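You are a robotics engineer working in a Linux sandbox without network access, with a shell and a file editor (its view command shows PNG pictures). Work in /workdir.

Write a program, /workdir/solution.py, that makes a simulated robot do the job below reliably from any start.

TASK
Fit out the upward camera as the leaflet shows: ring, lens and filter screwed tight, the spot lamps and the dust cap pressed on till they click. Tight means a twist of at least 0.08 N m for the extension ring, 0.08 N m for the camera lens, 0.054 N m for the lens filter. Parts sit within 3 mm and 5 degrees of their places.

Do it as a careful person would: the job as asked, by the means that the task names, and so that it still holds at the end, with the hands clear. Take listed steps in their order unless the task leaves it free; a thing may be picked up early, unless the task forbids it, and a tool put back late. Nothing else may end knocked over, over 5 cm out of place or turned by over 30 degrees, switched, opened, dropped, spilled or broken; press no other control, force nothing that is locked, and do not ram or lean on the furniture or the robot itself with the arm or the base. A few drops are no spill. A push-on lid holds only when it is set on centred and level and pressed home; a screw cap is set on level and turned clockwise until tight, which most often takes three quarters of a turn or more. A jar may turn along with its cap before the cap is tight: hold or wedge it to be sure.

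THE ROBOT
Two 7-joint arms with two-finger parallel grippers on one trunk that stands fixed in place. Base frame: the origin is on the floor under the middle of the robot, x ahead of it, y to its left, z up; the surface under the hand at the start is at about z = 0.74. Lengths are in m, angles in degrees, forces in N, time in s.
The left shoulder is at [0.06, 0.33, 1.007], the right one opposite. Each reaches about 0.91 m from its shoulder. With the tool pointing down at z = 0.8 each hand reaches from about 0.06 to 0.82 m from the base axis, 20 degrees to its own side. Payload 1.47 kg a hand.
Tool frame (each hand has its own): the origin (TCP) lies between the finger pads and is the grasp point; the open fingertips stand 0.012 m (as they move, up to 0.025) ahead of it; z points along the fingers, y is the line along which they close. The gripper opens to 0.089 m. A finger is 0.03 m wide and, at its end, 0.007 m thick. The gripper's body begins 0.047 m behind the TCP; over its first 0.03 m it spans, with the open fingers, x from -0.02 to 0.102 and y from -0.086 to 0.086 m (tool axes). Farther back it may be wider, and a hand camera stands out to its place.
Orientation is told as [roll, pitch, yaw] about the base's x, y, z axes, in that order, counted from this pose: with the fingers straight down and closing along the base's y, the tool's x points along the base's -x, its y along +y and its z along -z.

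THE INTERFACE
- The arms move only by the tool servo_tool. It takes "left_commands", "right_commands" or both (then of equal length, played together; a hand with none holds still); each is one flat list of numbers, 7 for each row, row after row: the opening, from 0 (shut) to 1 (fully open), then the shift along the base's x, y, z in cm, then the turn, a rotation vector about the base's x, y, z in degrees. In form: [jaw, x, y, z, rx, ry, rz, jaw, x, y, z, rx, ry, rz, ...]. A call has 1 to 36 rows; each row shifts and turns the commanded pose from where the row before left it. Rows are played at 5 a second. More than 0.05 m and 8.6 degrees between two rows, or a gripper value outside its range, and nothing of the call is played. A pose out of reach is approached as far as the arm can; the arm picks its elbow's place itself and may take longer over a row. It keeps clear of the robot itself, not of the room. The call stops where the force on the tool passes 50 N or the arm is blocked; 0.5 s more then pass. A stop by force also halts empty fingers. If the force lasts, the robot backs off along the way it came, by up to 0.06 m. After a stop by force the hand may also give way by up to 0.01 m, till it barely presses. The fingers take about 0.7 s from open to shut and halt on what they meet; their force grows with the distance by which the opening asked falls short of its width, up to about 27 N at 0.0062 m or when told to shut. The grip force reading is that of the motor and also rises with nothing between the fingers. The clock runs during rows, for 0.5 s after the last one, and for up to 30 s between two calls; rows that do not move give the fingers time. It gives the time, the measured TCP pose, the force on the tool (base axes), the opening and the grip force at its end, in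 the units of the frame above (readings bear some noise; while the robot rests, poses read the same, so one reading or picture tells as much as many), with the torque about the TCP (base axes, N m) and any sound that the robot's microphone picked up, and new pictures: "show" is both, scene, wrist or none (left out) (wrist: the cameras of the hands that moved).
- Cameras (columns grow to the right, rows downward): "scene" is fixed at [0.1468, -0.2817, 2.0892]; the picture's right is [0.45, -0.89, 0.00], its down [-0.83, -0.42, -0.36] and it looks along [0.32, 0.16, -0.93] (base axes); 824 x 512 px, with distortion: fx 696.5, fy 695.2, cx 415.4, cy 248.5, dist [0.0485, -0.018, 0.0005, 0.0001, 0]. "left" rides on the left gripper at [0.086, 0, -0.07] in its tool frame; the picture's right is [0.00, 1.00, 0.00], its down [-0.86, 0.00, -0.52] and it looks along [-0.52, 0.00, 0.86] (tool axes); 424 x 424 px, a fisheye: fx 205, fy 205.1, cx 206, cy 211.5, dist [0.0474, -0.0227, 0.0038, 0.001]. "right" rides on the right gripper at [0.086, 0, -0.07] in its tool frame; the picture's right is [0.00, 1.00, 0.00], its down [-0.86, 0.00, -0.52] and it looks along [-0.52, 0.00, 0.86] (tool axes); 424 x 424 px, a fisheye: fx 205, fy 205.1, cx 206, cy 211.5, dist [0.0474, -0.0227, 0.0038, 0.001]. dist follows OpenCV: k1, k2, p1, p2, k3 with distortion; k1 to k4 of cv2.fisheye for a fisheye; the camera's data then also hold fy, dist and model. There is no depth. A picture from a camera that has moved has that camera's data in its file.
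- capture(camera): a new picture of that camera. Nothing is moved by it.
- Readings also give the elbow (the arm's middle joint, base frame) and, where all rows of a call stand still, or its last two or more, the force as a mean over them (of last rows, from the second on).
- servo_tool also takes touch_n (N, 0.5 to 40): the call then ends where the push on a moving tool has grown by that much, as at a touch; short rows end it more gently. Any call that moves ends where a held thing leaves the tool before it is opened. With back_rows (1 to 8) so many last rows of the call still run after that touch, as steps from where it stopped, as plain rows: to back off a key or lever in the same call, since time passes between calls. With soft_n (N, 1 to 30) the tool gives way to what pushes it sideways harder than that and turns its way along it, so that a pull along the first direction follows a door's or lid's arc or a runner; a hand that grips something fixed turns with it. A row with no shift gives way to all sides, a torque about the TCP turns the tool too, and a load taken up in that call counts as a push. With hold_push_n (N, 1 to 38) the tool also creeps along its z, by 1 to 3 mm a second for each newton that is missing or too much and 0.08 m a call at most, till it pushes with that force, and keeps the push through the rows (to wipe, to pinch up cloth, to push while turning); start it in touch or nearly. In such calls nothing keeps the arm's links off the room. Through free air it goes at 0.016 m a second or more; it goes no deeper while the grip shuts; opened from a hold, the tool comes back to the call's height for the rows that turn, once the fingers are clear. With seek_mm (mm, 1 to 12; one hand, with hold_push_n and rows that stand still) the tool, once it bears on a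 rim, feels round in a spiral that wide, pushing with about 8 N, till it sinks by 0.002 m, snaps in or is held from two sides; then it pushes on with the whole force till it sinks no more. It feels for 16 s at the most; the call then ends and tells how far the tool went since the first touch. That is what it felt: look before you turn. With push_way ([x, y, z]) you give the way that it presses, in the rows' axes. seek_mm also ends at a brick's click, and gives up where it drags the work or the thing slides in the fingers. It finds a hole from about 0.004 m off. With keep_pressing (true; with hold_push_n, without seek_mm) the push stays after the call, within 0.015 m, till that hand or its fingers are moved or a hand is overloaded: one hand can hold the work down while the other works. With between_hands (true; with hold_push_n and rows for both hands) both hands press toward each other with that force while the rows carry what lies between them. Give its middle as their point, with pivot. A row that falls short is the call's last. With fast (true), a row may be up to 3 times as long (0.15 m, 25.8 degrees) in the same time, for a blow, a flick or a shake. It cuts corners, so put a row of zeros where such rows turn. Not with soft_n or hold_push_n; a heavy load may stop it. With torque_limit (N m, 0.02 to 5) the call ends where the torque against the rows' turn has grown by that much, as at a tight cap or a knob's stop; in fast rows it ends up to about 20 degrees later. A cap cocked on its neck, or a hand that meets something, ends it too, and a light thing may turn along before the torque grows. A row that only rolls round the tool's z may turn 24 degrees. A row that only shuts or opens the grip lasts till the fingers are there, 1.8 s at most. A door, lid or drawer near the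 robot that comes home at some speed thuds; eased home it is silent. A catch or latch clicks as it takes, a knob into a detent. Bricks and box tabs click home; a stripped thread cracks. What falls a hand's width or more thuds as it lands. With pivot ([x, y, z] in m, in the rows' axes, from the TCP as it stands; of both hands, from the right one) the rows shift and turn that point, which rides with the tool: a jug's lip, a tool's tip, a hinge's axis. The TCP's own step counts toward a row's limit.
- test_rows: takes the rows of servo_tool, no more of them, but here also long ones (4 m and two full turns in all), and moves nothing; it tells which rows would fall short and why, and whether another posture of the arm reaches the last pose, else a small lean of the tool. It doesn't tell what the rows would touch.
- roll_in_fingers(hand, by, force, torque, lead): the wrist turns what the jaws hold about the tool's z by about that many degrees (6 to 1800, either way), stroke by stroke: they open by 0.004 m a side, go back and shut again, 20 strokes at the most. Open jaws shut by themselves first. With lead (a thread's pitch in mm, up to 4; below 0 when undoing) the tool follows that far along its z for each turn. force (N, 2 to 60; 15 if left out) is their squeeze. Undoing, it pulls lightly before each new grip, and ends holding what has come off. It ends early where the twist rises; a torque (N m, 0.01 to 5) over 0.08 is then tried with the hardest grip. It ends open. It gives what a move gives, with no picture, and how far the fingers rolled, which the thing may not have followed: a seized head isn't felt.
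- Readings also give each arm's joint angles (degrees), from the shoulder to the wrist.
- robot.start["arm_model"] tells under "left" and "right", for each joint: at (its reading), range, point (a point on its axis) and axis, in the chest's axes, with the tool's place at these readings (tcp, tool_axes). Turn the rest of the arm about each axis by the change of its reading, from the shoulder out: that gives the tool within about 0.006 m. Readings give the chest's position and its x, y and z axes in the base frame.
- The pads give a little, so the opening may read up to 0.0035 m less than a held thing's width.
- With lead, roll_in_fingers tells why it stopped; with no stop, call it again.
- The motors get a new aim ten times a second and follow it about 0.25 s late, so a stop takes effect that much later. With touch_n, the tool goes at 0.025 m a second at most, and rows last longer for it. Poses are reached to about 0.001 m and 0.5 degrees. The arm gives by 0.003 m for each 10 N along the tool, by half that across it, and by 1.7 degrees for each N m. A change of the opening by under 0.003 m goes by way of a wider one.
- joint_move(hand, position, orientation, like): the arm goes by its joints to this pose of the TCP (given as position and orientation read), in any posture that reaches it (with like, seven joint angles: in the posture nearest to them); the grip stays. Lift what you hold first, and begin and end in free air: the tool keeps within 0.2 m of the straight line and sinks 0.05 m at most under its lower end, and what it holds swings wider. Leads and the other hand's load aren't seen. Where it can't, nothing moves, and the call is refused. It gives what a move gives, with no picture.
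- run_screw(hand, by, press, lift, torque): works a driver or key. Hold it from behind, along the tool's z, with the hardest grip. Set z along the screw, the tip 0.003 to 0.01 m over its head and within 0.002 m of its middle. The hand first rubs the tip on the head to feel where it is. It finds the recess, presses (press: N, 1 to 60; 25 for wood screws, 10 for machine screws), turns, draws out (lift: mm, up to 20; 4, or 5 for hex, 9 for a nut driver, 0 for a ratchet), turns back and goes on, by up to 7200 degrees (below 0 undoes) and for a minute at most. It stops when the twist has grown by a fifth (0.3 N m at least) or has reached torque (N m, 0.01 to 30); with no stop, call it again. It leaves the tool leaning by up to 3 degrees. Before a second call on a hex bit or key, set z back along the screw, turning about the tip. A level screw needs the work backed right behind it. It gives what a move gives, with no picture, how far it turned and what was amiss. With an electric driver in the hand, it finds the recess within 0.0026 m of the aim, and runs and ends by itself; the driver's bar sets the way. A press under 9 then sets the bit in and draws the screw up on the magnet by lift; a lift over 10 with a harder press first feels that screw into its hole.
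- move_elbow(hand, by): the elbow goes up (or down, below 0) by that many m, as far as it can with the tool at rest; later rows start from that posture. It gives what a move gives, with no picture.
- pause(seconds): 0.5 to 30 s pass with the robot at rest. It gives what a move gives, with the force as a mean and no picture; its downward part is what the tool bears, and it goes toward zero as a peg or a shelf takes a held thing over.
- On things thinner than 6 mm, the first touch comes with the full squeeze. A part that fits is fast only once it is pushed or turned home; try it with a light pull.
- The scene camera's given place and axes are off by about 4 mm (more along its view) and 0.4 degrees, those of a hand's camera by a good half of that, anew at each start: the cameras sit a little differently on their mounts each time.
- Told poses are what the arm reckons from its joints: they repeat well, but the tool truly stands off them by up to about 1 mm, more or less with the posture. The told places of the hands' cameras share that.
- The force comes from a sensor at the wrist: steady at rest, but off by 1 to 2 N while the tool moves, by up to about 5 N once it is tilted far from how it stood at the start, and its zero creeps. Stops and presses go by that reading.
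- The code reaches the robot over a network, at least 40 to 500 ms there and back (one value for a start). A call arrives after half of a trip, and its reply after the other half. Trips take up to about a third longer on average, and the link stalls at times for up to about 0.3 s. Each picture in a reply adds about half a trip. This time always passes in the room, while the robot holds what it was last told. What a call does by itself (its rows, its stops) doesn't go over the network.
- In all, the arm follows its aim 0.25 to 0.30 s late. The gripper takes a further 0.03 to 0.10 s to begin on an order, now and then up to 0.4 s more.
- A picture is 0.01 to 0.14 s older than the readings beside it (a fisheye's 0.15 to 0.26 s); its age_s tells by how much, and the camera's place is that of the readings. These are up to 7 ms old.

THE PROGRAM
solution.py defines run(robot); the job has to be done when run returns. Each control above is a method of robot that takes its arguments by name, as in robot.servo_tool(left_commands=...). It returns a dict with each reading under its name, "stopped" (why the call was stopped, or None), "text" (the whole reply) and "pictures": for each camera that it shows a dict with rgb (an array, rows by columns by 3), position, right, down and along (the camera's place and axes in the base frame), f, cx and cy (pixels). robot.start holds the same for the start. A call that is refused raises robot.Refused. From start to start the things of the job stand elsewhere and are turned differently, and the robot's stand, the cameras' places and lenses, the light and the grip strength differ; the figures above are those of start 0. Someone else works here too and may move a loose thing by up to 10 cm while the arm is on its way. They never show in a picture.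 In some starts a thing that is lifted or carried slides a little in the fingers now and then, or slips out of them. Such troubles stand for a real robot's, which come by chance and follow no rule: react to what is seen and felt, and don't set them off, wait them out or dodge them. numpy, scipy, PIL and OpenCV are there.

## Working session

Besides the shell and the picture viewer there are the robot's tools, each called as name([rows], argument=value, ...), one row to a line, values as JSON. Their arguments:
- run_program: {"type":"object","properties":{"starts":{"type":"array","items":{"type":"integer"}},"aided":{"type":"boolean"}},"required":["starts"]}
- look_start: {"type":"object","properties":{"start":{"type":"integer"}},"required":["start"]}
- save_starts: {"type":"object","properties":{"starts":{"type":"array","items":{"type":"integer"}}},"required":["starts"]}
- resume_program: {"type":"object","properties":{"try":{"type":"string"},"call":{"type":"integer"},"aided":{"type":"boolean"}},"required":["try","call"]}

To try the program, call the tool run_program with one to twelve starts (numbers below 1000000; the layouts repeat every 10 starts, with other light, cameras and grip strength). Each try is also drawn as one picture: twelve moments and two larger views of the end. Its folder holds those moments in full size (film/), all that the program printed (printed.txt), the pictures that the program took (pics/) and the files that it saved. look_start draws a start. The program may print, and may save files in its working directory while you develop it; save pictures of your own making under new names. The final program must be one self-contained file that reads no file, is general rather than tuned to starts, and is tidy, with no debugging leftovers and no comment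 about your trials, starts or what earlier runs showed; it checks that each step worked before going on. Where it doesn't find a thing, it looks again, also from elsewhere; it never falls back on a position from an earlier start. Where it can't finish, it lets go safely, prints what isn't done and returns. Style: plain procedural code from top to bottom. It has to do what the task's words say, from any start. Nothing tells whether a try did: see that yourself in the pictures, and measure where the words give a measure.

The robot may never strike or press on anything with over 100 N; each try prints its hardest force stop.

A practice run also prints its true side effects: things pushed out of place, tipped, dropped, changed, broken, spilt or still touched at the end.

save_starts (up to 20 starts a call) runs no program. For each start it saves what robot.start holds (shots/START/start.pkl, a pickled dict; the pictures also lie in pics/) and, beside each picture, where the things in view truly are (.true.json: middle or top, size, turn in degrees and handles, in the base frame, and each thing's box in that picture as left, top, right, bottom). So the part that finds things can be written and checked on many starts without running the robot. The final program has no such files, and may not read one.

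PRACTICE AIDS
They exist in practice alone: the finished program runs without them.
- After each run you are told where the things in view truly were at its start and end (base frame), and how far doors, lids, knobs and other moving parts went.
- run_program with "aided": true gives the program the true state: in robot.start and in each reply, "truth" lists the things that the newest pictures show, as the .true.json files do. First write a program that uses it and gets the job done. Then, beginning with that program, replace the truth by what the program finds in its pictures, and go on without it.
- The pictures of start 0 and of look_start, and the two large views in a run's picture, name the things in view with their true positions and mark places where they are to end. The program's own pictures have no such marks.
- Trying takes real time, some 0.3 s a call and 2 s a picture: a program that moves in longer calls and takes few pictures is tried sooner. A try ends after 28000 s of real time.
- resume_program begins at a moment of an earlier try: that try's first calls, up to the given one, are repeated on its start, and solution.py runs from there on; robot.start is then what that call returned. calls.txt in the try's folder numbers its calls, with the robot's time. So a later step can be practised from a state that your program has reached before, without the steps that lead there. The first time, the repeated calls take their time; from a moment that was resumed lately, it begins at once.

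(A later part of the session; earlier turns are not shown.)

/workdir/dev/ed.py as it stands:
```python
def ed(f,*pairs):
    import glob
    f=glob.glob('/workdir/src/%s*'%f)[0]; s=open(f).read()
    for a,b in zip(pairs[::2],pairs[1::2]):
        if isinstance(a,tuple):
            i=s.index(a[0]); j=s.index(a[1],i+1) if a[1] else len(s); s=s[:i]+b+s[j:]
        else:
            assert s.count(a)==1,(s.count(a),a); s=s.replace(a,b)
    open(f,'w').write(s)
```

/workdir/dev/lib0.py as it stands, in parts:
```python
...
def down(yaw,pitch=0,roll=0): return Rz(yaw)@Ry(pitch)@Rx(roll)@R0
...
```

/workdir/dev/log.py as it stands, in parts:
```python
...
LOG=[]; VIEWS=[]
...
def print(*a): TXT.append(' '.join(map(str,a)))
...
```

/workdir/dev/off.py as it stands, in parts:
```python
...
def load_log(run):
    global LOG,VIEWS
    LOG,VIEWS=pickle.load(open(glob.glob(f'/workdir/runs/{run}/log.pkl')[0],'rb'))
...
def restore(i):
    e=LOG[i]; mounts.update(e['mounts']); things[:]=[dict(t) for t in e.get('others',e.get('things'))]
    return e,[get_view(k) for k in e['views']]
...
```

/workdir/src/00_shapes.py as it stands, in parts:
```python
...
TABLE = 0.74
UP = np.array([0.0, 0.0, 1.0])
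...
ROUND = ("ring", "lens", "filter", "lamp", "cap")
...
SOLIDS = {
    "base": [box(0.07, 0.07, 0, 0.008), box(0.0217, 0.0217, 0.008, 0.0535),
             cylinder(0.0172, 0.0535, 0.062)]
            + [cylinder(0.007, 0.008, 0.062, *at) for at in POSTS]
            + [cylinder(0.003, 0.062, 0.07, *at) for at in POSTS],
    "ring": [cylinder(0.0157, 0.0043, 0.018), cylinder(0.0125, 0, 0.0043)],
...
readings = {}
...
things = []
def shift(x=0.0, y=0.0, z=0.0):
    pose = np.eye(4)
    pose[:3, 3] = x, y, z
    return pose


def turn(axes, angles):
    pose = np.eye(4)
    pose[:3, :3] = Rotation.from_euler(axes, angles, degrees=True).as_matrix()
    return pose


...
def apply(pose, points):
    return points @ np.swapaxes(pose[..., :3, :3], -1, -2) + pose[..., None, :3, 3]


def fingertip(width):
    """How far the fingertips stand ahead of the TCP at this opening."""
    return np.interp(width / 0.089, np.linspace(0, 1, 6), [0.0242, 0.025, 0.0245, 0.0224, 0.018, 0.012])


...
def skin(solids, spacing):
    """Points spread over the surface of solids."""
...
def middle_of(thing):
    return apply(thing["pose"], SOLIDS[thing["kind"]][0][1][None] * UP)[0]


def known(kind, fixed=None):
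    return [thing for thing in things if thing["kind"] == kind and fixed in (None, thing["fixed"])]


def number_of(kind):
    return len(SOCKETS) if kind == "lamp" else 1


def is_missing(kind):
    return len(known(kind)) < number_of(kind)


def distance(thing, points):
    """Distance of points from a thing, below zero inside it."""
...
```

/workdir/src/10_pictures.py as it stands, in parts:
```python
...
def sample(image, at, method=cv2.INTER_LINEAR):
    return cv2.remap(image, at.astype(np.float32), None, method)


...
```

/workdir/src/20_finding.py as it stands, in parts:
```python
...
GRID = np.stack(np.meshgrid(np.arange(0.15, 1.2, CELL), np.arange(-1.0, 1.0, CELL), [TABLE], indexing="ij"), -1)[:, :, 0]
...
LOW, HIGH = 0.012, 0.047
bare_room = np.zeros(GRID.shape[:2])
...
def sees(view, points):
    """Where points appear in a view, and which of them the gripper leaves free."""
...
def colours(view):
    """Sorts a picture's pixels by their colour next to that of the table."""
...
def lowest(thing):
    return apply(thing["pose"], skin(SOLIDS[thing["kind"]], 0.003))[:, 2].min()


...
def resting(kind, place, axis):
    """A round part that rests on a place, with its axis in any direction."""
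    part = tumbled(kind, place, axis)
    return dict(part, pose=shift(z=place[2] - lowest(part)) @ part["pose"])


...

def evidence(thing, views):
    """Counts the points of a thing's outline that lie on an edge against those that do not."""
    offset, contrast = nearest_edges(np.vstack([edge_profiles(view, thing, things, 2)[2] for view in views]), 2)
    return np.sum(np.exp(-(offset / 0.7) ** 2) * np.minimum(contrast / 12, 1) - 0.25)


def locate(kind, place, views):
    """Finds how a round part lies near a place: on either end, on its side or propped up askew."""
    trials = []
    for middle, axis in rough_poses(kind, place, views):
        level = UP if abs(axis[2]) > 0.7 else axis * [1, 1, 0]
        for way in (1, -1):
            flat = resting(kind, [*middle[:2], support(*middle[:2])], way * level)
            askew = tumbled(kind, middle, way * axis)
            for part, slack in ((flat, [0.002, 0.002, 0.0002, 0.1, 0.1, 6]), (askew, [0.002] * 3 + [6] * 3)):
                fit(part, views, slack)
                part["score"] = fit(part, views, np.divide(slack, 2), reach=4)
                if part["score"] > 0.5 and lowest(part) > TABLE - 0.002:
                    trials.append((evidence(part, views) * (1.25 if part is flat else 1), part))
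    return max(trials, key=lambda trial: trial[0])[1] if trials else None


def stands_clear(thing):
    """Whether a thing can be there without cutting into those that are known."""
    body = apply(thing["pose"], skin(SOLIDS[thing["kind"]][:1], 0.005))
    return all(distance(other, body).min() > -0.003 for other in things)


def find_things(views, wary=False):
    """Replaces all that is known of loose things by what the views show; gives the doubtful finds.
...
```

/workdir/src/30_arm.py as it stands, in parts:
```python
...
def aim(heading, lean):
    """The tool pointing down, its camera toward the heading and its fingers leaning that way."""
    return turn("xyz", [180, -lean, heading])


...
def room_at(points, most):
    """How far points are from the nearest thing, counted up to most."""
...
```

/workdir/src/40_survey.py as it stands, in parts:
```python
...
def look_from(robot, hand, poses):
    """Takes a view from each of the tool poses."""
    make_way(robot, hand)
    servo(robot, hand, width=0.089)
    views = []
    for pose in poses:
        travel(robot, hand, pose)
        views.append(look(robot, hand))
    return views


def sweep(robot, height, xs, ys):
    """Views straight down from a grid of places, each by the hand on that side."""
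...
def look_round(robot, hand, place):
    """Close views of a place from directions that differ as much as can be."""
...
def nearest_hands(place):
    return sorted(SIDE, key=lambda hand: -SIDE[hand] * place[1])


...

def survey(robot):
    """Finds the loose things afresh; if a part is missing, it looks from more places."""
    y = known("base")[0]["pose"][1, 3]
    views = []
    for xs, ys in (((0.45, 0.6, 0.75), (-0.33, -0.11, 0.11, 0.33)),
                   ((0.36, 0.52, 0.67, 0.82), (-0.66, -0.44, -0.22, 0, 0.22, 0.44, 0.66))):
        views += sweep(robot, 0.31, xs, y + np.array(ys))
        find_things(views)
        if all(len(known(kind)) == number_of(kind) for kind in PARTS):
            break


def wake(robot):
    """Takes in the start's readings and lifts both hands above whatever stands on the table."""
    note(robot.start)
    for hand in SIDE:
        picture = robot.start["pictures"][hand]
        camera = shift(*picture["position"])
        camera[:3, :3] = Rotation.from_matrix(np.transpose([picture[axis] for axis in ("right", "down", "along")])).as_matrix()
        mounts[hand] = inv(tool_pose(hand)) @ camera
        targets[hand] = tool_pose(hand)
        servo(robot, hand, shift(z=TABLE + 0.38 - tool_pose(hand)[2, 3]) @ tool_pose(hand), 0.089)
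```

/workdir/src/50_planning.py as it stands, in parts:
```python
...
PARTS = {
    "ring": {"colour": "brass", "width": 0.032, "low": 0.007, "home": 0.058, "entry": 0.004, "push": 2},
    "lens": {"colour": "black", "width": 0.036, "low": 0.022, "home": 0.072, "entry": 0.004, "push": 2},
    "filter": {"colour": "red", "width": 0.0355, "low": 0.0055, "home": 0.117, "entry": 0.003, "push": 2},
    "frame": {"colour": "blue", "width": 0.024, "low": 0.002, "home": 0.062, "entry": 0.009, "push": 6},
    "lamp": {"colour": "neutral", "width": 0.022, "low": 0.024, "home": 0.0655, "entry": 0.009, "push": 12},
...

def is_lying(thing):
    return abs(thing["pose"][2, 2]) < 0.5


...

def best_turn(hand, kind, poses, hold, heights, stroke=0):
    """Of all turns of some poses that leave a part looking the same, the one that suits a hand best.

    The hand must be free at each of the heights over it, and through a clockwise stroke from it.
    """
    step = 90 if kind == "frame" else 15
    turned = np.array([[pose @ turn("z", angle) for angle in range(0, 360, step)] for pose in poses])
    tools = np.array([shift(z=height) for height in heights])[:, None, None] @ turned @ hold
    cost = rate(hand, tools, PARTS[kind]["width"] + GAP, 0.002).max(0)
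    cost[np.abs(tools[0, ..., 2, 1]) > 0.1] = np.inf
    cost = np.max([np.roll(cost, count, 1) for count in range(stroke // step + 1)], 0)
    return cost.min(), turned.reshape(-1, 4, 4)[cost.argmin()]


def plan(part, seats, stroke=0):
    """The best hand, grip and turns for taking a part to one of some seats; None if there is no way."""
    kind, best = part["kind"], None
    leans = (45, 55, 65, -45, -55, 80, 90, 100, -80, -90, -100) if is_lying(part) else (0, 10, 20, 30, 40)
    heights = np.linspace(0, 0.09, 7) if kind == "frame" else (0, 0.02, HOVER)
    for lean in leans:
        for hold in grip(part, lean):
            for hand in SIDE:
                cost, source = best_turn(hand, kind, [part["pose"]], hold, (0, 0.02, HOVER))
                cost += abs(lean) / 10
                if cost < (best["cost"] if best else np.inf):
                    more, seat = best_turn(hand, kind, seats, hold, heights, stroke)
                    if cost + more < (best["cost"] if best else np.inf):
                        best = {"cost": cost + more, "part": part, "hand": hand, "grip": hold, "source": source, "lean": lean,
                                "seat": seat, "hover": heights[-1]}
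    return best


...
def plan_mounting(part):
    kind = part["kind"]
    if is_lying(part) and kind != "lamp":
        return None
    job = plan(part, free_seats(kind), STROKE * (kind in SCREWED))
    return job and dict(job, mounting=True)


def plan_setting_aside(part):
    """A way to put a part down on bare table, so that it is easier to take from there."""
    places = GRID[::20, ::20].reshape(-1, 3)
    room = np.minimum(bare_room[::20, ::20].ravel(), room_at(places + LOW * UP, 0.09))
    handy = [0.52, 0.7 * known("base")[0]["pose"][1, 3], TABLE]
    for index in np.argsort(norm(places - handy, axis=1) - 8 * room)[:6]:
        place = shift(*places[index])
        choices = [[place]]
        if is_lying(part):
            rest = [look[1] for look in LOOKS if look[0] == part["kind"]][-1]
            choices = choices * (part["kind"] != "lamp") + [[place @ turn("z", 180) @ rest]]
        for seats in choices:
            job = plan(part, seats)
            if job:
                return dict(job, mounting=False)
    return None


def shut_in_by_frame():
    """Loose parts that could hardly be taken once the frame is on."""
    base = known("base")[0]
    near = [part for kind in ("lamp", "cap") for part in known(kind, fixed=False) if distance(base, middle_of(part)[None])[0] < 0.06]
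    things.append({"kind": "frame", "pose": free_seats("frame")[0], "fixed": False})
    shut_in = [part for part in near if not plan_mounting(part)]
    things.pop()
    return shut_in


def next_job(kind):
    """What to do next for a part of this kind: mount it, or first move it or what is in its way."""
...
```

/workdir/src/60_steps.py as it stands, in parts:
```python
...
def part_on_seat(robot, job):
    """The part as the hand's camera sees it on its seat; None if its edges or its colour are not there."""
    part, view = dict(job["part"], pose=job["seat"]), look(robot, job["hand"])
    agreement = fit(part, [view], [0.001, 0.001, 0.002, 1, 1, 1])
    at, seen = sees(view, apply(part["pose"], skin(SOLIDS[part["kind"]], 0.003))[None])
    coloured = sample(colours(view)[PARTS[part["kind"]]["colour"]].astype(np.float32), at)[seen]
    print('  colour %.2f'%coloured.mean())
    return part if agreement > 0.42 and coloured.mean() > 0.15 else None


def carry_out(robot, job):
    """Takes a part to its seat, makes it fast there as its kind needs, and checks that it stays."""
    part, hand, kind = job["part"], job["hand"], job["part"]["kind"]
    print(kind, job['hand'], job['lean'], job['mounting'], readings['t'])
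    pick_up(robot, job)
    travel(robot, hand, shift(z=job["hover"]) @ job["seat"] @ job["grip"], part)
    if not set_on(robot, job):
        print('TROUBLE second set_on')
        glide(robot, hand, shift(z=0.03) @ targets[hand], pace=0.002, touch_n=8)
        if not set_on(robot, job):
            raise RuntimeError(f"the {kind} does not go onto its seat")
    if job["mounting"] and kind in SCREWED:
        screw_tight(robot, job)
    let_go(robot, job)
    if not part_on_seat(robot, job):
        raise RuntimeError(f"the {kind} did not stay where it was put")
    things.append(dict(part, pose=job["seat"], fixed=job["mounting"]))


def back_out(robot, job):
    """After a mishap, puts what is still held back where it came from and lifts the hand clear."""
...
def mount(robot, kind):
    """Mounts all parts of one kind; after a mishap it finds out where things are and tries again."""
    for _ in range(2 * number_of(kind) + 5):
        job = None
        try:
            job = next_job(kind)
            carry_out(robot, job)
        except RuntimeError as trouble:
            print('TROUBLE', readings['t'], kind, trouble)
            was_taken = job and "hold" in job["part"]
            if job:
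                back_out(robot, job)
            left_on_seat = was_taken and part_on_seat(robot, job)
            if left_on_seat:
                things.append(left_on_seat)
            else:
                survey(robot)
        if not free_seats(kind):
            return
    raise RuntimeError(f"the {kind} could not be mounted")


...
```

View /workdir/v/a.png

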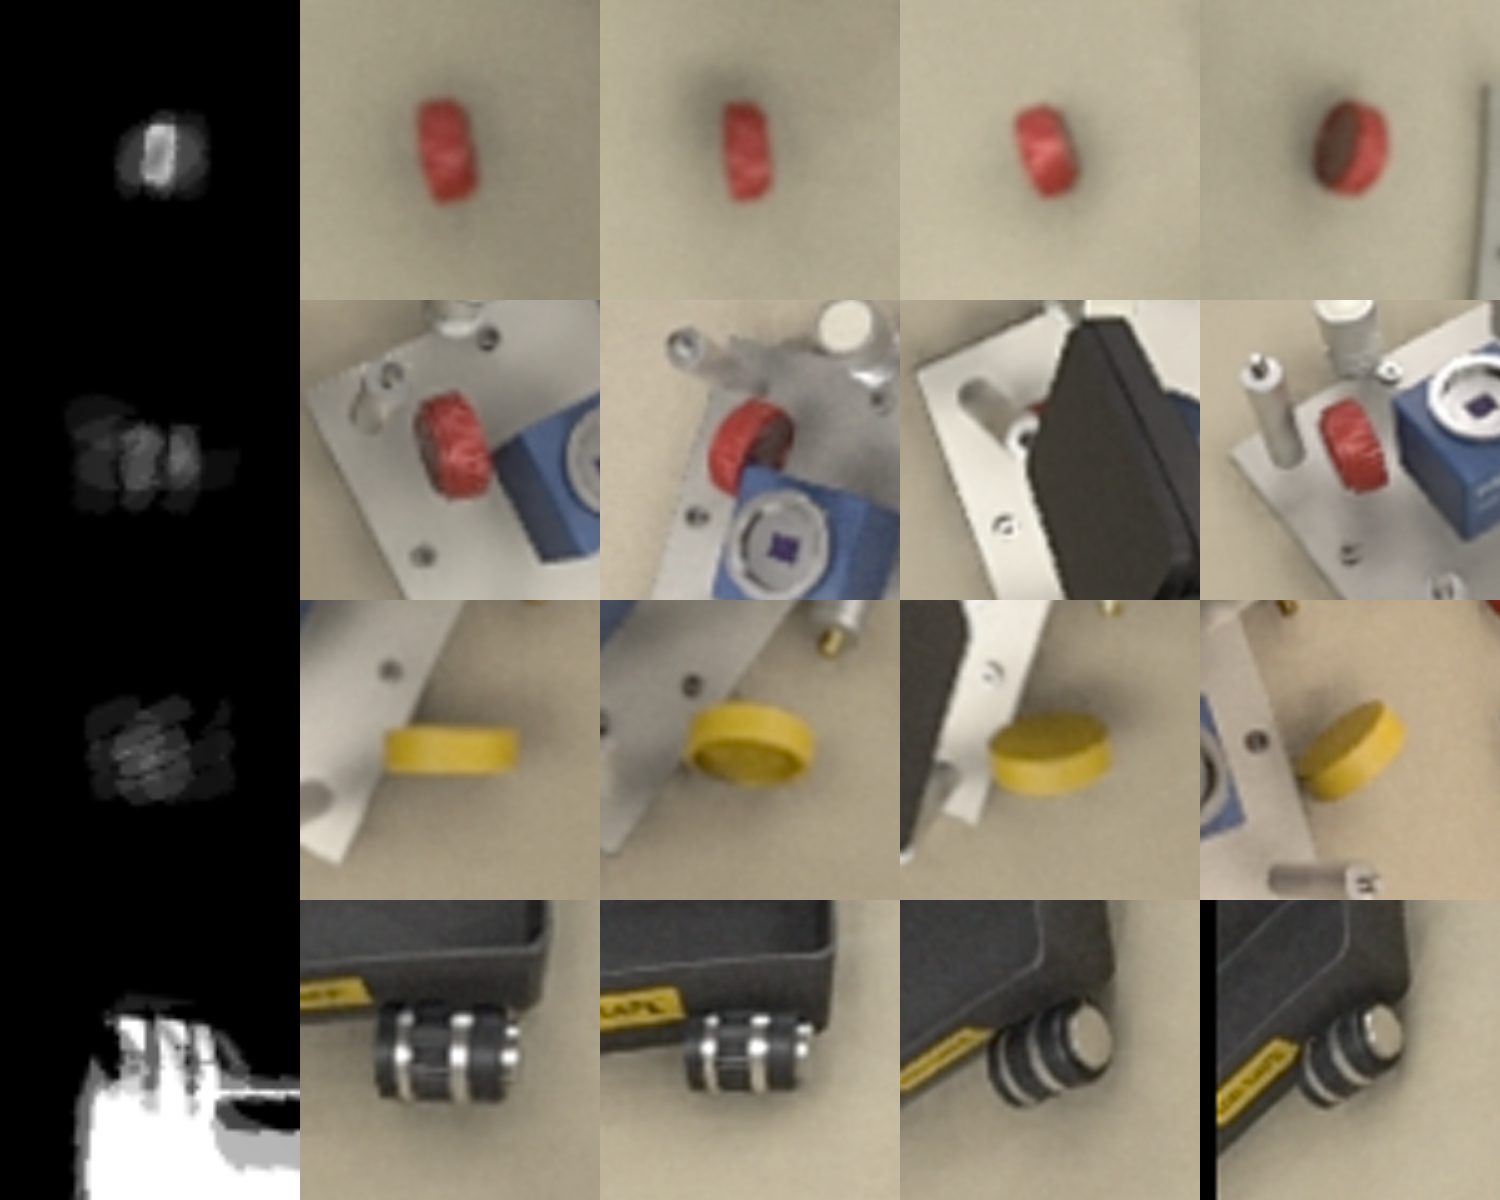

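```bash
cd /workdir && python - <<'E'
exec(open('dev/ed.py').read())
ed('20','''def evidence(''','''def colour_share(part, view):
    """How much of a part's surface has the part's colour in a view."""
    at, seen = sees(view, apply(part["pose"], skin(SOLIDS[part["kind"]], 0.003))[None])
    coloured = sample(colours(view)[PARTS[part["kind"]]["colour"]].astype(np.float32), at)
    return coloured[seen].sum() / max(seen.sum(), 1)


def evidence(''',
'''                if part["score"] > 0.5 and lowest(part) > TABLE - 0.002:
''','''                if part["score"] > 0.5 and lowest(part) > TABLE - 0.002 and stands_clear(part):
''',
'''    return max(trials, key=lambda trial: trial[0])[1] if trials else None
''','''    if not trials:
        return None
    _, part = max(trials, key=lambda trial: trial[0])
    print('  locate', kind, middle_of(part), 'tilt %.0f'%tilt_of(part), part['score'], [round(colour_share(part, view),2) for view in views], sorted([(round(t[0]),round(tilt_of(t[1]))) for t in trials])[::-1][:8])
    return part if np.mean([colour_share(part, view) for view in views]) > 0.25 else None
''')
ed('00','''def known(kind''','''def tilt_of(thing):
    return np.degrees(np.arccos(np.clip(thing["pose"][2, 2], -1, 1)))


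def known(kind''')
ed('40',('def survey(','def wake('),'''def inspect(robot, guess):
    """Looks closely at a doubtful find; if the part is there, it notes how it lies."""
    kind, place, views = guess["kind"], middle_of(guess), []
    things.append(guess)
    for hand in nearest_hands(place):
        if len(views) < 4:
            views += look_round(robot, hand, place)
    things.pop()
    part = views and locate(kind, place, views)
    if part:
        things.append(part)


def survey(robot, wary=False):
    """Finds the loose things afresh; if a part is missing, it looks closer and from more places."""
    middle = middle_of(known("base")[0])
    views, inspected = [], []
    for xs, ys in (((0.45, 0.6, 0.75), (-0.33, -0.11, 0.11, 0.33)),
                   ((0.36, 0.52, 0.67, 0.82), (-0.66, -0.44, -0.22, 0, 0.22, 0.44, 0.66))):
        views += sweep(robot, 0.31, xs, middle[1] + np.array(ys))
        doubtful = sorted(find_things(views, wary), key=lambda guess: norm(middle_of(guess) - middle) - guess["score"])
        for kind in ROUND:
            guesses = [guess for guess in doubtful if guess["kind"] == kind]
            for _ in range(number_of(kind) + 1):
                guesses = [guess for guess in guesses if room_at(middle_of(guess)[None], 0.01)[0] > 0]
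                if guesses and is_missing(kind):
                    inspect(robot, guesses.pop(0))
        if not any(map(is_missing, PARTS)):
            break


''')
ed('40','views, inspected = [], []','views = []')
ed('50',('def is_lying','def best_turn'),'''# The leans of the tool against a part's axis, best first: for a part that stands, lies or is upside down.
LEANS = [(0, 10, 20, 30, 40),
         (45, 55, 65, -35, -45, -55, 80, 90, 100, -80, -90, -100),
         (145, 155, -125, -115, 180, -160)]


def quarter_turns(part):
    """0 for a part that stands upright, 1 for one on its side and 2 for one that is upside down."""
    return round(tilt_of(part) / 90)


def grip(part, lean):
    """The tool's poses in a part's frame when it holds the part at a lean.

    A tumbled part is held so that the fingers clear the table both when it lies and when it stands.
    """
    sizes = PARTS[part["kind"]]
    sine, cosine = np.sin(np.radians(lean)), np.cos(np.radians(lean))
    ahead, aside, height = np.clip(0.03 * sine, -0.009, 0.009) * cosine, 0, sizes["low"] + 0.015 * abs(sine)
    if part["kind"] == "frame":
        ahead, aside = -0.012, 0.052
    if quarter_turns(part):
        length = skin(SOLIDS[part["kind"]], 0.01)[:, 2].max()
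        ahead = np.sign(lean) * (sizes["width"] / 2 - 0.002 - 0.015 * abs(cosine))
        height = max(length / 2 - 0.01, 0.002) + 0.015 * abs(sine)
        if quarter_turns(part) == 2:
            height = length - height
    return [shift(ahead, y, height) @ aim(0, lean) @ shift(z=-fingertip(sizes["width"])) for y in {aside, -aside}]


''',
'''    cost[np.abs(tools[0, ..., 2, 1]) > 0.1] = np.inf
''','''    cost += 20 * np.abs(tools[0, ..., 2, 1])
''',
('    leans = (45','    heights = '),'''    leans = LEANS[quarter_turns(part)]
''',
'cost += abs(lean) / 10','cost += abs(abs(lean) - leans[0]) / 10',
'''    if is_lying(part) and kind != "lamp":
''','''    if quarter_turns(part) > (kind == "lamp"):
''',
('def plan_setting_aside','def shut_in'),'''def plan_setting_aside(part):
    """A way to put a part down on bare table: a quarter turn nearer to upright, or else easier to take."""
    places = GRID[::20, ::20].reshape(-1, 3)
    room = np.minimum(bare_room[::20, ::20].ravel(), room_at(places + LOW * UP, 0.09))
    handy = [0.52, 0.7 * known("base")[0]["pose"][1, 3], TABLE]
    ways = [[UP], [UP, (-1, 0, 0)], [(-1, 0, 0), (0, 1, 0), (0, -1, 0), (1, 0, 0), -UP]][quarter_turns(part)]
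    for axis in ways[part["kind"] == "lamp" and quarter_turns(part) == 1:]:
        for place in places[np.argsort(norm(places - handy, axis=1) - 8 * room)[:6]]:
            job = plan(part, [resting(part["kind"], place, axis)["pose"]])
            if job:
                return dict(job, mounting=False)
    return None


''')
ed('60',('    at, seen = sees(view, apply(part["pose"], skin','def carry_out'),'''    print('  colour %.2f'%colour_share(part, view))
    return part if agreement > 0.42 and colour_share(part, view) > 0.15 else None


''',
('    for _ in range(2 * number_of','        if not free_seats'),'''    mishaps = 0
    for _ in range(2 * number_of(kind) + 8):
        job = None
        try:
            job = next_job(kind)
            carry_out(robot, job)
        except RuntimeError as trouble:
            print('TROUBLE', readings['t'], kind, trouble)
            mishaps += 1
            was_taken = job and "hold" in job["part"]
            if job:
                back_out(robot, job)
            left_on_seat = was_taken and part_on_seat(robot, job)
            if left_on_seat:
                things.append(left_on_seat)
            else:
                survey(robot, wary=was_taken or mishaps > 1)
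''')
E
grep -n "is_lying" src/*.py
cat > dev/t16.py <<'E'
# chain of jobs for randomly tumbled parts
exec(open('dev/off.py').read())
rng=np.random.default_rng(int(sys.argv[1]))
for run in sorted(glob.glob('runs/024_*'))[int(sys.argv[1])%2:10:2]:
    load_log(run[5:])
    i=[i for i,e in enumerate(LOG) if e['what']=='find'][1]
    e,vs=restore(i); find_things(vs); T0=things[:]; B=known('base')[0]['pose'][:3,3]
    for n in range(8):
        k=ROUND[rng.integers(3)]; things[:]=[t for t in T0 if t['kind']!=k]
        while True:
            yaw=rng.uniform(0,360); ax=-UP if rng.random()<.3 else turn('z',yaw)[:3,0]
            p=resting(k,B*[1,1,0]+[rng.uniform(-.2,.15),rng.uniform(-.25,.25),TABLE],ax)
            if room_at(apply(p['pose'],skin(SOLIDS[k],.005)),.05).min()>0.0: break
        things.append(p); out='%s %s (%.2f %.2f) room %.0f tilt %.0f yaw %.0f:'%(run[-2:],k,*middle_of(p)[:2],1000*min(distance(o,apply(p['pose'],skin(SOLIDS[k],.005))).min() for o in things[:-1]),tilt_of(p),yaw); t0=time.time()
        for s in range(6):
            try: j=next_job(k)
            except RuntimeError as x: out+=' FAIL'; break
            out+=' %s%s%d'%('' if j['part']['kind']==k else j['part']['kind'],j['hand'][0],j['lean'])
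            if j['mounting']: out+=' OK'; break
            out+='>%s'%np.round(j['seat'][:3,2]).astype(int); j['part']['pose']=j['seat']
        print(out,'%.0fs'%(time.time()-t0),flush=True)
E
export OMP_NUM_THREADS=1; timeout 560 python dev/t16.py 0 > v/o0 2>&1 & timeout 560 python dev/t16.py 1 > v/o1 2>&1; wait; cat v/o0 v/o1
```

```text
40 filter (0.40 0.20) room 12 tilt 180 yaw 97: r-115>[-1  0  0] l55>[0 0 1] l0 OK 6s
40 lens (0.39 0.22) room 22 tilt 90 yaw 337: l55>[0 0 1] l0 OK 4s
40 lens (0.69 0.06) room 14 tilt 180 yaw 263: l-115>[-1  0  0] l-45>[0 0 1] l0 OK 6s
40 ring (0.56 0.23) room 108 tilt 90 yaw 189: r55>[0 0 1] l0 OK 5s
40 ring (0.50 0.09) room 2 tilt 90 yaw 129: r55>[0 0 1] l0 OK 5s
40 filter (0.70 -0.10) room 0 tilt 90 yaw 122: r-80>[-1  0  0] l55>[0 0 1] l0 OK 17s
40 filter (0.66 -0.09) room 29 tilt 90 yaw 30: r100>[-1  0  0] l55>[0 0 1] l0 OK 13s
40 lens (0.47 -0.18) room 4 tilt 90 yaw 162: l55>[0 0 1] l0 OK 4s
42 lens (0.77 -0.08) room 32 tilt 180 yaw 242: r-125>[-1  0  0] l-45>[0 0 1] l0 OK 8s
42 lens (0.76 -0.04) room 9 tilt 90 yaw 38: lampr30>[0 0 1] FAIL 21s
42 lens (0.66 0.24) room 72 tilt 90 yaw 180: l-45>[0 0 1] l0 OK 3s
42 filter (0.58 0.11) room 30 tilt 90 yaw 191: r55>[0 0 1] r0 OK 4s
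42 filter (0.69 0.20) room 30 tilt 180 yaw 336: r-115>[-1  0  0] l55>[0 0 1] r0 OK 5s
42 filter (0.74 0.23) room 42 tilt 180 yaw 348: l-125>[-1  0  0] l55>[0 0 1] r0 OK 5s
42 filter (0.72 0.20) room 32 tilt 180 yaw 173: l-125>[-1  0  0] l55>[0 0 1] r0 OK 5s
42 filter (0.59 0.21) room 62 tilt 90 yaw 96: l55>[0 0 1] r0 OK 3s
44 filter (0.45 0.20) room 53 tilt 90 yaw 264: l55>[0 0 1] l0 OK 4s
44 ring (0.62 0.30) room 4 tilt 90 yaw 6: lensl0>[0 0 1] l65>[0 0 1] l0 OK 17s
44 ring (0.53 -0.04) room 30 tilt 90 yaw 348: r55>[0 0 1] l0 OK 4s
44 ring (0.48 -0.02) room 42 tilt 180 yaw 320: l-115>[-1  0  0] r55>[0 0 1] l0 OK 6s
44 filter (0.64 -0.02) room 19 tilt 90 yaw 199: r-35>[0 0 1] l0 OK 3s
44 lens (0.65 0.26) room 30 tilt 90 yaw 133: l-45>[0 0 1] l0 OK 3s
44 filter (0.46 0.25) room 75 tilt 90 yaw 146: r65>[0 0 1] l0 OK 4s
44 ring (0.61 0.33) room 116 tilt 90 yaw 137: l55>[0 0 1] l0 OK 4s
46 filter (0.69 0.23) room 45 tilt 180 yaw 111: r-125>[-1  0  0] l55>[0 0 1] r0 OK 11s
46 filter (0.67 0.12) room 10 tilt 90 yaw 66: l55>[0 0 1] r0 OK 3s
46 lens (0.64 -0.13) room 14 tilt 90 yaw 51: r90>[-1  0  0] r55>[0 0 1] r0 OK 19s
46 filter (0.39 0.18) room 134 tilt 90 yaw 353: l55>[0 0 1] r0 OK 4s
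46 filter (0.46 0.13) room 50 tilt 90 yaw 212: l55>[0 0 1] r0 OK 4s
46 filter (0.60 0.27) room 45 tilt 90 yaw 70: l65>[0 0 1] r0 OK 3s
46 ring (0.45 -0.02) room 49 tilt 90 yaw 180: l55>[0 0 1] r0 OK 7s
46 ring (0.42 -0.01) room 62 tilt 90 yaw 23: r-55>[-1  0  0] r55>[0 0 1] r0 OK 27s
48 filter (0.66 0.25) room 13 tilt 90 yaw 170: lensl0>[0 0 1] l-35>[0 0 1] l0 OK 25s
48 filter (0.41 0.22) room 75 tilt 180 yaw 46: r-125>[-1  0  0] l55>[0 0 1] l0 OK 8s
48 filter (0.63 -0.05) room 3 tilt 180 yaw 179: r155>[0 1 0] r-55>[-1  0  0] r55>[0 0 1] l0 OK 37s
48 lens (0.57 0.18) room 10 tilt 90 yaw 256: r-80>[-1  0  0] r-45>[0 0 1] l0 OK 20s
48 ring (0.68 -0.02) room 7 tilt 180 yaw 329: r155>[0 1 0] r-45>[-1  0  0] r55>[0 0 1] l0 OK 34s
48 ring (0.42 0.14) room 61 tilt 90 yaw 152: l-35>[0 0 1] l0 OK 5s
48 ring (0.67 -0.10) room 11 tilt 90 yaw 288: lampr0>[0 0 1] r100>[-1  0  0] r-35>[0 0 1] l0 OK 31s
48 filter (0.58 -0.15) room 6 tilt 90 yaw 130: framer0>[0 0 1] l-80>[-1  0  0] l55>[0 0 1] l0 OK 34s
41 lens (0.84 -0.08) room 49 tilt 180 yaw 342: r-115>[-1  0  0] r-80>[-1  0  0] r-45>[0 0 1] l10 OK 26s
41 lens (0.67 -0.17) room 12 tilt 90 yaw 284: r55>[0 0 1] r20 OK 2s
41 lens (0.77 -0.10) room 22 tilt 180 yaw 73: r-125>[-1  0  0] r-45>[0 0 1] l10 OK 5s
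41 lens (0.85 0.12) room 52 tilt 90 yaw 175: FAIL 12s
41 ring (0.85 0.02) room 54 tilt 180 yaw 100: FAIL 14s
41 lens (0.81 0.06) room 1 tilt 90 yaw 22: FAIL 9s
41 filter (0.69 0.14) room 3 tilt 90 yaw 302: lampl10>[0 0 1] lampl30>[0 0 1] FAIL 54s
41 ring (0.75 0.15) room 58 tilt 90 yaw 53: FAIL 13s
43 filter (0.42 -0.18) room 127 tilt 180 yaw 289: r-125>[-1  0  0] l55>[0 0 1] r0 OK 5s
43 ring (0.64 -0.19) room 82 tilt 90 yaw 3: r80>[-1  0  0] l-35>[0 0 1] r0 OK 14s
43 filter (0.67 -0.13) room 54 tilt 90 yaw 77: l55>[0 0 1] r0 OK 3s
43 ring (0.70 -0.40) room 8 tilt 90 yaw 54: filterr0>[0 0 1] r-80>[-1  0  0] l55>[0 0 1] r0 OK 28s
43 lens (0.71 -0.20) room 80 tilt 90 yaw 9: r90>[-1  0  0] l55>[0 0 1] r0 OK 10s
43 lens (0.48 -0.23) room 1 tilt 90 yaw 319: filterr10>[0 0 1] r-80>[-1  0  0] l-45>[0 0 1] r0 OK 42s
43 filter (0.48 -0.40) room 1 tilt 180 yaw 143: r-125>[-1  0  0] l-35>[0 0 1] r0 OK 5s
43 ring (0.52 -0.25) room 27 tilt 90 yaw 38: r-35>[0 0 1] r0 OK 4s
45 lens (0.61 0.20) room 54 tilt 90 yaw 155: l-45>[0 0 1] l0 OK 4s
45 lens (0.46 0.29) room 95 tilt 90 yaw 123: l-45>[0 0 1] l0 OK 4s
45 ring (0.48 0.17) room 6 tilt 180 yaw 92: r145>[-1  0  0] l55>[0 0 1] l0 OK 9s
45 ring (0.60 0.21) room 21 tilt 90 yaw 239: r-55>[-1  0  0] r55>[0 0 1] l0 OK 17s
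45 filter (0.71 0.14) room 8 tilt 90 yaw 273: l-80>[-1  0  0] r55>[0 0 1] l0 OK 18s
45 filter (0.44 0.27) room 85 tilt 90 yaw 277: l55>[0 0 1] l0 OK 4s
45 lens (0.43 0.16) room 3 tilt 90 yaw 106: capl0>[0 0 1] l-45>[0 0 1] l0 OK 27s
45 lens (0.47 0.21) room 28 tilt 90 yaw 68: l-45>[0 0 1] l0 OK 3s
47 lens (0.49 0.16) room 15 tilt 90 yaw 178: lampr0>[0 0 1] r-45>[0 0 1] l0 OK 29s
47 lens (0.48 0.21) room 85 tilt 90 yaw 109: l-45>[0 0 1] l0 OK 3s
47 ring (0.52 0.17) room 51 tilt 90 yaw 290: r-80>[-1  0  0] l55>[0 0 1] l0 OK 21s
47 lens (0.58 0.18) room 36 tilt 90 yaw 27: l55>[0 0 1] l0 OK 3s
47 ring (0.45 0.13) room 36 tilt 180 yaw 220: l-125>[-1  0  0] l55>[0 0 1] l0 OK 7s
47 lens (0.45 -0.11) room 24 tilt 180 yaw 48: l-115>[-1  0  0] r-45>[0 0 1] l0 OK 6s
47 lens (0.72 0.19) room 26 tilt 90 yaw 162: l-45>[0 0 1] l0 OK 3s
47 lens (0.42 0.09) room 0 tilt 90 yaw 43: capl0>[0 0 1] l-45>[0 0 1] l0 OK 25s
49 ring (0.42 0.06) room 93 tilt 180 yaw 95: r-115>[-1  0  0] l55>[0 0 1] l0 OK 6s
49 ring (0.40 -0.10) room 45 tilt 90 yaw 234: l-35>[0 0 1] l0 OK 4s
```

```bash
cd /workdir && grep -n "def inspect\|def survey\|def quarter_turns\|def resting\|def colour_share\|mishaps\|is_lying" src/*.py && grep -c FAIL v/o0 v/o1 && wc -l v/o0 v/o1 && cat src/*.py dev/log.py > solution.py && python -m pyflakes solution.py 2>/dev/null | head; python -c "import ast;ast.parse(open('solution.py').read());print('ok')"; pgrep -af t16
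```

```text
src/20_finding.py:142:def resting(kind, place, axis):
src/20_finding.py:175:def colour_share(part, view):
src/40_survey.py:74:def inspect(robot, guess):
src/40_survey.py:87:def survey(robot, wary=False):
src/50_planning.py:27:def quarter_turns(part):
src/60_steps.py:197:    mishaps = 0
src/60_steps.py:205:            mishaps += 1
src/60_steps.py:213:                survey(robot, wary=was_taken or mishaps > 1)
v/o0:1
v/o1:5
  40 v/o0
  34 v/o1
  74 total
ok
```

run_program(starts=[40,42])

```text
start 40: the program ran to its end; ended at 1121 s after 616 calls; force stops 0; side effects: none; picture: runs/026_start40/film.png
truly, at the start (base frame, m): lamp frame middle [0.462, -0.18, 0.746], turned -20.0 degrees; extension ring middle [0.742, -0.029, 0.749], turned -44.0 degrees; camera lens middle [0.689, 0.286, 0.764], turned 95.0 degrees; lens filter middle [0.6, -0.071, 0.747], turned -26.0 degrees; spot lamp middle [0.707, 0.101, 0.763], turned -127.0 degrees; spot lamp middle [0.609, -0.128, 0.763], turned -30.0 degrees; spot lamp middle [0.608, -0.267, 0.763], turned 162.0 degrees; spot lamp middle [0.885, -0.24, 0.763], turned -51.0 degrees; dust cap middle [0.436, 0.166, 0.746], turned 111.0 degrees; lamp holder middle [0.73, -0.2, 0.748], turned -90.0 degrees
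truly, at the end (base frame, m): lamp frame middle [0.59, 0.04, 0.808], turned 0.0 degrees; extension ring middle [0.59, 0.04, 0.807], turned 1.0 degrees; camera lens middle [0.59, 0.04, 0.836], turned 110.0 degrees; lens filter middle [0.59, 0.04, 0.865], turned 44.0 degrees; spot lamp middle [0.642, 0.04, 0.829], turned -127.0 degrees; spot lamp middle [0.59, -0.012, 0.829], turned 0.0 degrees; spot lamp middle [0.538, 0.04, 0.829], turned 162.0 degrees; spot lamp middle [0.59, 0.092, 0.829], turned -111.0 degrees; dust cap middle [0.59, 0.04, 0.873], turned 98.0 degrees
TROUBLE 709.5 frame the left arm was stopped: stopped (left hand): the held thing left the tool; the commanded pose is now the measured one
END t 1121.1 cpu 119

start 42: the program ran to its end; ended at 1161 s after 621 calls; force stops 0; side effects: none; picture: runs/026_start42/film.png
truly, at the start (base frame, m): lamp frame middle [0.616, -0.308, 0.746], turned -178.0 degrees; extension ring middle [0.679, 0.122, 0.749], turned 92.0 degrees; camera lens middle [0.673, 0.264, 0.764], turned 58.0 degrees; lens filter middle [0.62, 0.132, 0.747], turned -74.0 degrees; spot lamp middle [0.749, 0.067, 0.763], turned 153.0 degrees; spot lamp middle [0.714, -0.271, 0.763], turned -116.0 degrees; spot lamp middle [0.669, -0.118, 0.763], turned -92.0 degrees; spot lamp middle [0.807, -0.031, 0.763], turned -147.0 degrees; dust cap middle [0.753, 0.138, 0.746], turned -49.0 degrees
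truly, at the end (base frame, m): lamp frame middle [0.64, -0.01, 0.808], turned -180.0 degrees; extension ring middle [0.64, -0.01, 0.807], turned 122.0 degrees; camera lens middle [0.64, -0.01, 0.836], turned 88.0 degrees; spot lamp middle [0.692, -0.01, 0.829], turned 156.0 degrees; spot lamp middle [0.588, -0.01, 0.829], turned -101.0 degrees; spot lamp middle [0.64, 0.042, 0.829], turned -77.0 degrees; spot lamp middle [0.64, -0.062, 0.829], turned -72.0 degrees; dust cap middle [0.64, -0.01, 0.873], turned -64.0 degrees
TROUBLE second set_on
TROUBLE 761.2 frame the frame does not go onto its seat
END t 1160.4 cpu 112
```

```bash
cd /workdir && grep -n -A48 "^frame" runs/026_start42/log.txt | head -70 | cut -c1-170; grep -n -A12 "^frame" runs/026_start40/log.txt | head -30 | cut -c1-260; cat dev/sh.py
```

```text
55:frame right 30 True 697.6
56-  fit#31 t714 r frame q0.92 d [0.1 0.6 0.4] [-0.   0.   0.2]
57-  fit#32 t718 r frame q0.94 d [-0.4  0.   0.3] [-0.  0. -0.]
58-  fit#33 t729 r frame q0.85 d [-0.5 -0.1  0. ] [ 0.   0.1 -0.1]
59-  fit#34 t729 r frame q0.90 d [-0.6 -0.2  0. ] [ 0.   0.1 -0.1]
60-  fit#35 t729 r base q0.45 d [ 1.6 -0.9  0.1] [-0.   0.   0.2]
61-  fit#36 t736 r frame q0.78 d [-0.2  0.  -1. ] [0.  0.9 0.1]
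62-  fit#37 t736 r frame q0.88 d [-0.2 -0.  -1.6] [-0.   2.   0.1]
63-  fit#38 t736 r base q0.86 d [-0.1  0.2 -0.1] [-0.   0.   0.2]
64-  press [0.1 0.1 7.5] [-0.6, -1.0, -1.7] []
65-  press [0.1 0.6 7. ] [0.6, -2.0, 0.2] []
66-  press [0.1 0.1 6.2] [-2.8, -3.8, 3.5] []
67-  press [0.1 0.1 6.1] [-4.1, -5.0, 6.3] []
68-TROUBLE second set_on
69-  fit#39 t750 r frame q0.88 d [-0.1 -0.1  0. ] [ 0.   0.1 -0. ]
70-  fit#40 t750 r frame q0.88 d [-0.1 -0.1 -0. ] [ 0.   0.3 -0.1]
71-  fit#41 t750 r base q0.84 d [-0.1  0.  -0.1] [-0.  -0.  -0.1]
72-  fit#42 t754 r frame q0.87 d [ 0. -0. -0.] [ 0.   0.1 -0. ]
73-  fit#43 t754 r frame q0.86 d [ 0.  -0.1 -0.1] [ 0.   0.2 -0. ]
74-  fit#44 t754 r base q0.81 d [ 0.   0.1 -0. ] [-0.  -0.   0.2]
75-  press [0.5 1.6 8.1] [-0.1, -0.3, -0.1] []
76-  press [0.5 1.5 8. ] [-0.4, -0.6, 1.4] []
77-  press [0.5 1.5 8. ] [-1.4, -1.4, 4.7] []
78-TROUBLE 761.2 frame the frame does not go onto its seat
79-  fit#45 t784 r frame q0.31 d [-0.4 -0.6 -3.5] [ 0.9 -0.7  0.2]
80-  colour 0.00
81-  find#46 t848 n12 leaflet(0.869,-0.030)1.3 tote(0.950,0.424)1.0 book(0.961,-0.431)1.7 holder(0.781,-0.251)1.8 frame(0.618,-0.308)1.6 cap(0.753,0.138)1.7 lamp(0.715,-0
82:frame right 30 True 848.2
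83-  fit#47 t876 r frame q0.93 d [-0.1  0.4  0.3] [-0.  0.  0.]
84-  fit#48 t879 r frame q0.96 d [-0.1  0.2  0.3] [-0.  0. -0.]
85-  fit#49 t892 r frame q0.86 d [-0.2 -0.1 -0.1] [-0.   0.1  0. ]
86-  fit#50 t892 r frame q0.88 d [-0.2 -0.2 -0.2] [-0.1  0.1  0.1]
87-  fit#51 t892 r base q0.47 d [-0.2 -0.4 -0.2] [ 0.   0.  -0.3]
88-  fit#52 t899 r frame q0.86 d [ 0.  -0.  -0.1] [-0.   0.1  0. ]
89-  fit#53 t899 r frame q0.88 d [ 0.  -0.1 -0.2] [-0.   0.   0.1]
90-  fit#54 t899 r base q0.85 d [-0.1 -0.1 -0.1] [-0.   0.   0.1]
91-  press [-0.   0.1  0.9] [1.1, -0.2, -1.7] []
92-  press [ 0.   0.2 -0.4] [0.8, -0.7, 1.0] []
93-  press [-0.   0.2 -0.5] [0.6, -0.3, 4.2] []
94-  fit#55 t914 r frame q0.83 d [ 0.1 -0.  -0.6] [-0.  -0.1 -0. ]
95-  colour 0.58
96-lamp right 0 True 914.1
97-  fit#56 t928 r lamp q0.68 d [-0.4 -0.3 -0. ] [-0.  0.  0.]
98-  fit#57 t932 r lamp q0.78 d [-0.7 -0.4  0.1] [0. 0. 0.]
99-  fit#58 t944 r lamp q0.65 d [ 0.4  0.1 -0.2] [ 0.1 -0.2  0. ]
100-  fit#59 t944 r lamp q0.69 d [ 1.2  0.2 -0.3] [ 0.3 -1.2  0. ]
101-  fit#60 t944 r frame q0.91 d [ 0.1 -0.  -1.1] [ 0.  -0.  -0.2]
102-  fit#61 t949 r lamp q0.61 d [0.1 0.  0. ] [ 0.  -0.1  0. ]
103-  fit#62 t949 r lamp q0.67 d [ 0.1 -0.  -0.6] [ 0.2 -0.8  0. ]
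104-  fit#63 t949 r frame q0.81 d [ 0.2  0.1 -0.1] [-0.  -0.  -0.1]
105-  press [ 0.  -0.3  0.8] [0.2, 0.4, -0.1] []
106-  press [-0.1 -0.2 -0.1] [-0.9, 0.0, 2.1] ['heard: snap']
107-  fit#64 t960 r lamp q0.81 d [ 0.9 -0.3 -1.2] [-0.3 -0.1  0. ]
108-  colour 0.64
109-lamp right 0 True 960.1
110-  fit#65 t971 r lamp q0.83 d [ 0.4 -1.   0. ] [-0. -0. -0.]
111-  fit#66 t975 r lamp q0.91 d [-0.4 -0.1  0. ] [-0. -0. -0.]
112-  fit#67 t988 r lamp q0.80 d [ 0.1  0.3 -0.2] [ 0.1 -0.  -0. ]
113-  fit#68 t988 r lamp q0.83 d [ 0.4  0.9 -0.2] [ 0.9 -0.2 -0. ]
114-  fit#69 t988 r frame q0.92 d [ 0.6 -0.2 -0.1] [-0.  -0.  -0.1]
115-  fit#70 t993 r lamp q0.84 d [0.1 0.1 0. ] [ 0.1 -0.  -0. ]
116-  fit#71 t993 r lamp q0.83 d [0.3 0.8 0.3] [ 0.5 -0.1 -0. ]
117-  fit#72 t993 r frame q0.85 d [ 0.   0.  -0.1] [-0. -0.  0.]
118-  press [-0.2  0.2  6.2] [-0.4, 0.3, -0.2] []
119-  press [-0.1  0.3  5.6] [-0.3, 0.3, -0.1] []
120-  press [-0.1  0.4  3.3] [0.1, 0.4, -0.2] []
121-  press [-0.4  0.1  1.1] [-0.2, 0.4, 0.8] []
122-  press [-0.3  0.1  0.1] [-0.7, 0.1, 2.2] ['heard: snap']
123-  fit#73 t1008 r lamp q0.62 d [0.4 0.2 0.3] [ 0.2  0.5 -0. ]
124-  colour 0.76
52:frame left 30 True 684.9
53-  fit#31 t697 l frame q0.95 d [-0.  -0.2  0.2] [-0.   0.  -0.1]
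54-  fit#32 t700 l frame q0.94 d [ 0.3  0.1 -0.1] [-0.  0.  0.]
55-TROUBLE 709.5 frame the left arm was stopped: stopped (left hand): the held thing left the tool; the commanded pose is now the measured one
56-  fit#33 t715 l frame q0.41 d [-0.7 -1.7 -0.3] [0.1 0.2 0.4]
57-  colour 0.00
58-  find#34 t768 n12 leaflet(0.814,0.027)1.2 tote(0.916,0.472)1.2 book(0.909,-0.379)1.6 holder(0.730,-0.200)1.8 frame(0.545,-0.141)1.7 cap(0.436,0.165)1.9 lamp(0.707,0.101)1.6 lamp(0.608,-0.266)1.6 lamp(0.884,-0.239)1.5
59-  fit#35 t824 r lamp q0.24 d [ 1.8  0.2 -0. ] [0. 0. 0.]
60-  fit#36 t824 r lamp q0.24 d [ 0.1  0.1 -0. ] [ 0.  0. -0.]
61-  fit#37 t824 r lamp q0.29 d [ 7.7  4.4 -2.1] [ 3.6 -1.3  0.1]
62-  fit#38 t824 r lamp q0.27 d [-0.7 -0.9 -0.3] [-2.1  1.6  0. ]
63-  fit#39 t824 r lamp q0.24 d [ 1.7  0.6 -0. ] [0. 0. 0.]
64-  fit#40 t824 r lamp q0.24 d [-0.   0.1 -0. ] [ 0. -0.  0.]
--
124:frame left 30 True 824.0
125-  fit#99 t850 l frame q0.93 d [ 0.1 -0.3  0.2] [-0.  0. -0.]
126-  fit#100 t854 l frame q0.95 d [ 0.  -0.1  0. ] [-0.   0.   0.1]
127-  fit#101 t864 l frame q0.88 d [-0.4  0.  -0.2] [-0.   0.3 -0. ]
128-  fit#102 t864 l frame q0.90 d [-0.5 -0.  -0.2] [-0.   0.3 -0. ]
129-  fit#103 t864 l base q0.51 d [-0.1  0.1 -0.1] [ 0.   0.  -0.2]
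130-  fit#104 t871 l frame q0.90 d [-0.  0.  0.] [-0.  0. -0.]
131-  fit#105 t871 l frame q0.90 d [-0.   0.   0.1] [-0.   0.1 -0. ]
132-  fit#106 t871 l base q0.81 d [ 0.1 -0.2 -0. ] [ 0. -0.  0.]
133-  press [ 0.1 -0.5  0.5] [0.9, 0.6, -0.8] []
134-  press [ 0.2 -0.5  0.5] [0.1, 1.7, 3.4] []
135-  press [ 0.2 -0.6  0.4] [-1.6, 2.8, 6.2] []
136-  fit#107 t884 l frame q0.91 d [-0.3 -0.5  0.4] [-0.2 -0.1  0.2]
exec(open('dev/off.py').read())
# usage: sh.py size cols run:i,j,k ...
ims=[]
for a in sys.argv[3:]:
    run,ids=a.split(':'); load_log(run)
    for i in ids.split(','):
        e,vs=restore(int(i)); im=crop(vs[0],dict(e['thing'],pose=e['pose']),int(sys.argv[1])); cv2.putText(im,run[-7:]+'#'+i,(3,14),0,.5,(255,0,255),1); ims.append(im)
tile(ims,int(sys.argv[2]))
```

```bash
cd /workdir && awk '{print}' runs/026_start42/calls.txt | grep -n "t=7[2-6][0-9]\| 7[2-6][0-9]\.[0-9]" | cut -c1-260 | head -40; python dev/sh.py 520 3 026_start42:35,37,38,51,53,54
```

```text
372:372 720.2 s servo_tool
373:373 721.5 s servo_tool
374:374 724.5 s servo_tool
375:375 726.7 s joint_move
376:376 728.0 s joint_move
377:377 729.4 s pause
378:378 729.7 s capture
379:379 734.4 s servo_tool
380:380 735.7 s pause
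381:381 736.0 s capture
382:382 737.7 s servo_tool
383:383 740.6 s servo_tool
384:384 742.1 s servo_tool
385:385 743.5 s servo_tool
386:386 745.0 s servo_tool
387:387 749.0 s servo_tool
388:388 750.3 s pause
389:389 750.6 s capture
390:390 752.3 s servo_tool
391:391 753.6 s pause
392:392 753.9 s capture
393:393 755.6 s servo_tool
394:394 758.4 s servo_tool
395:395 759.8 s servo_tool
396:396 761.2 s servo_tool
397:397 765.7 s servo_tool
```

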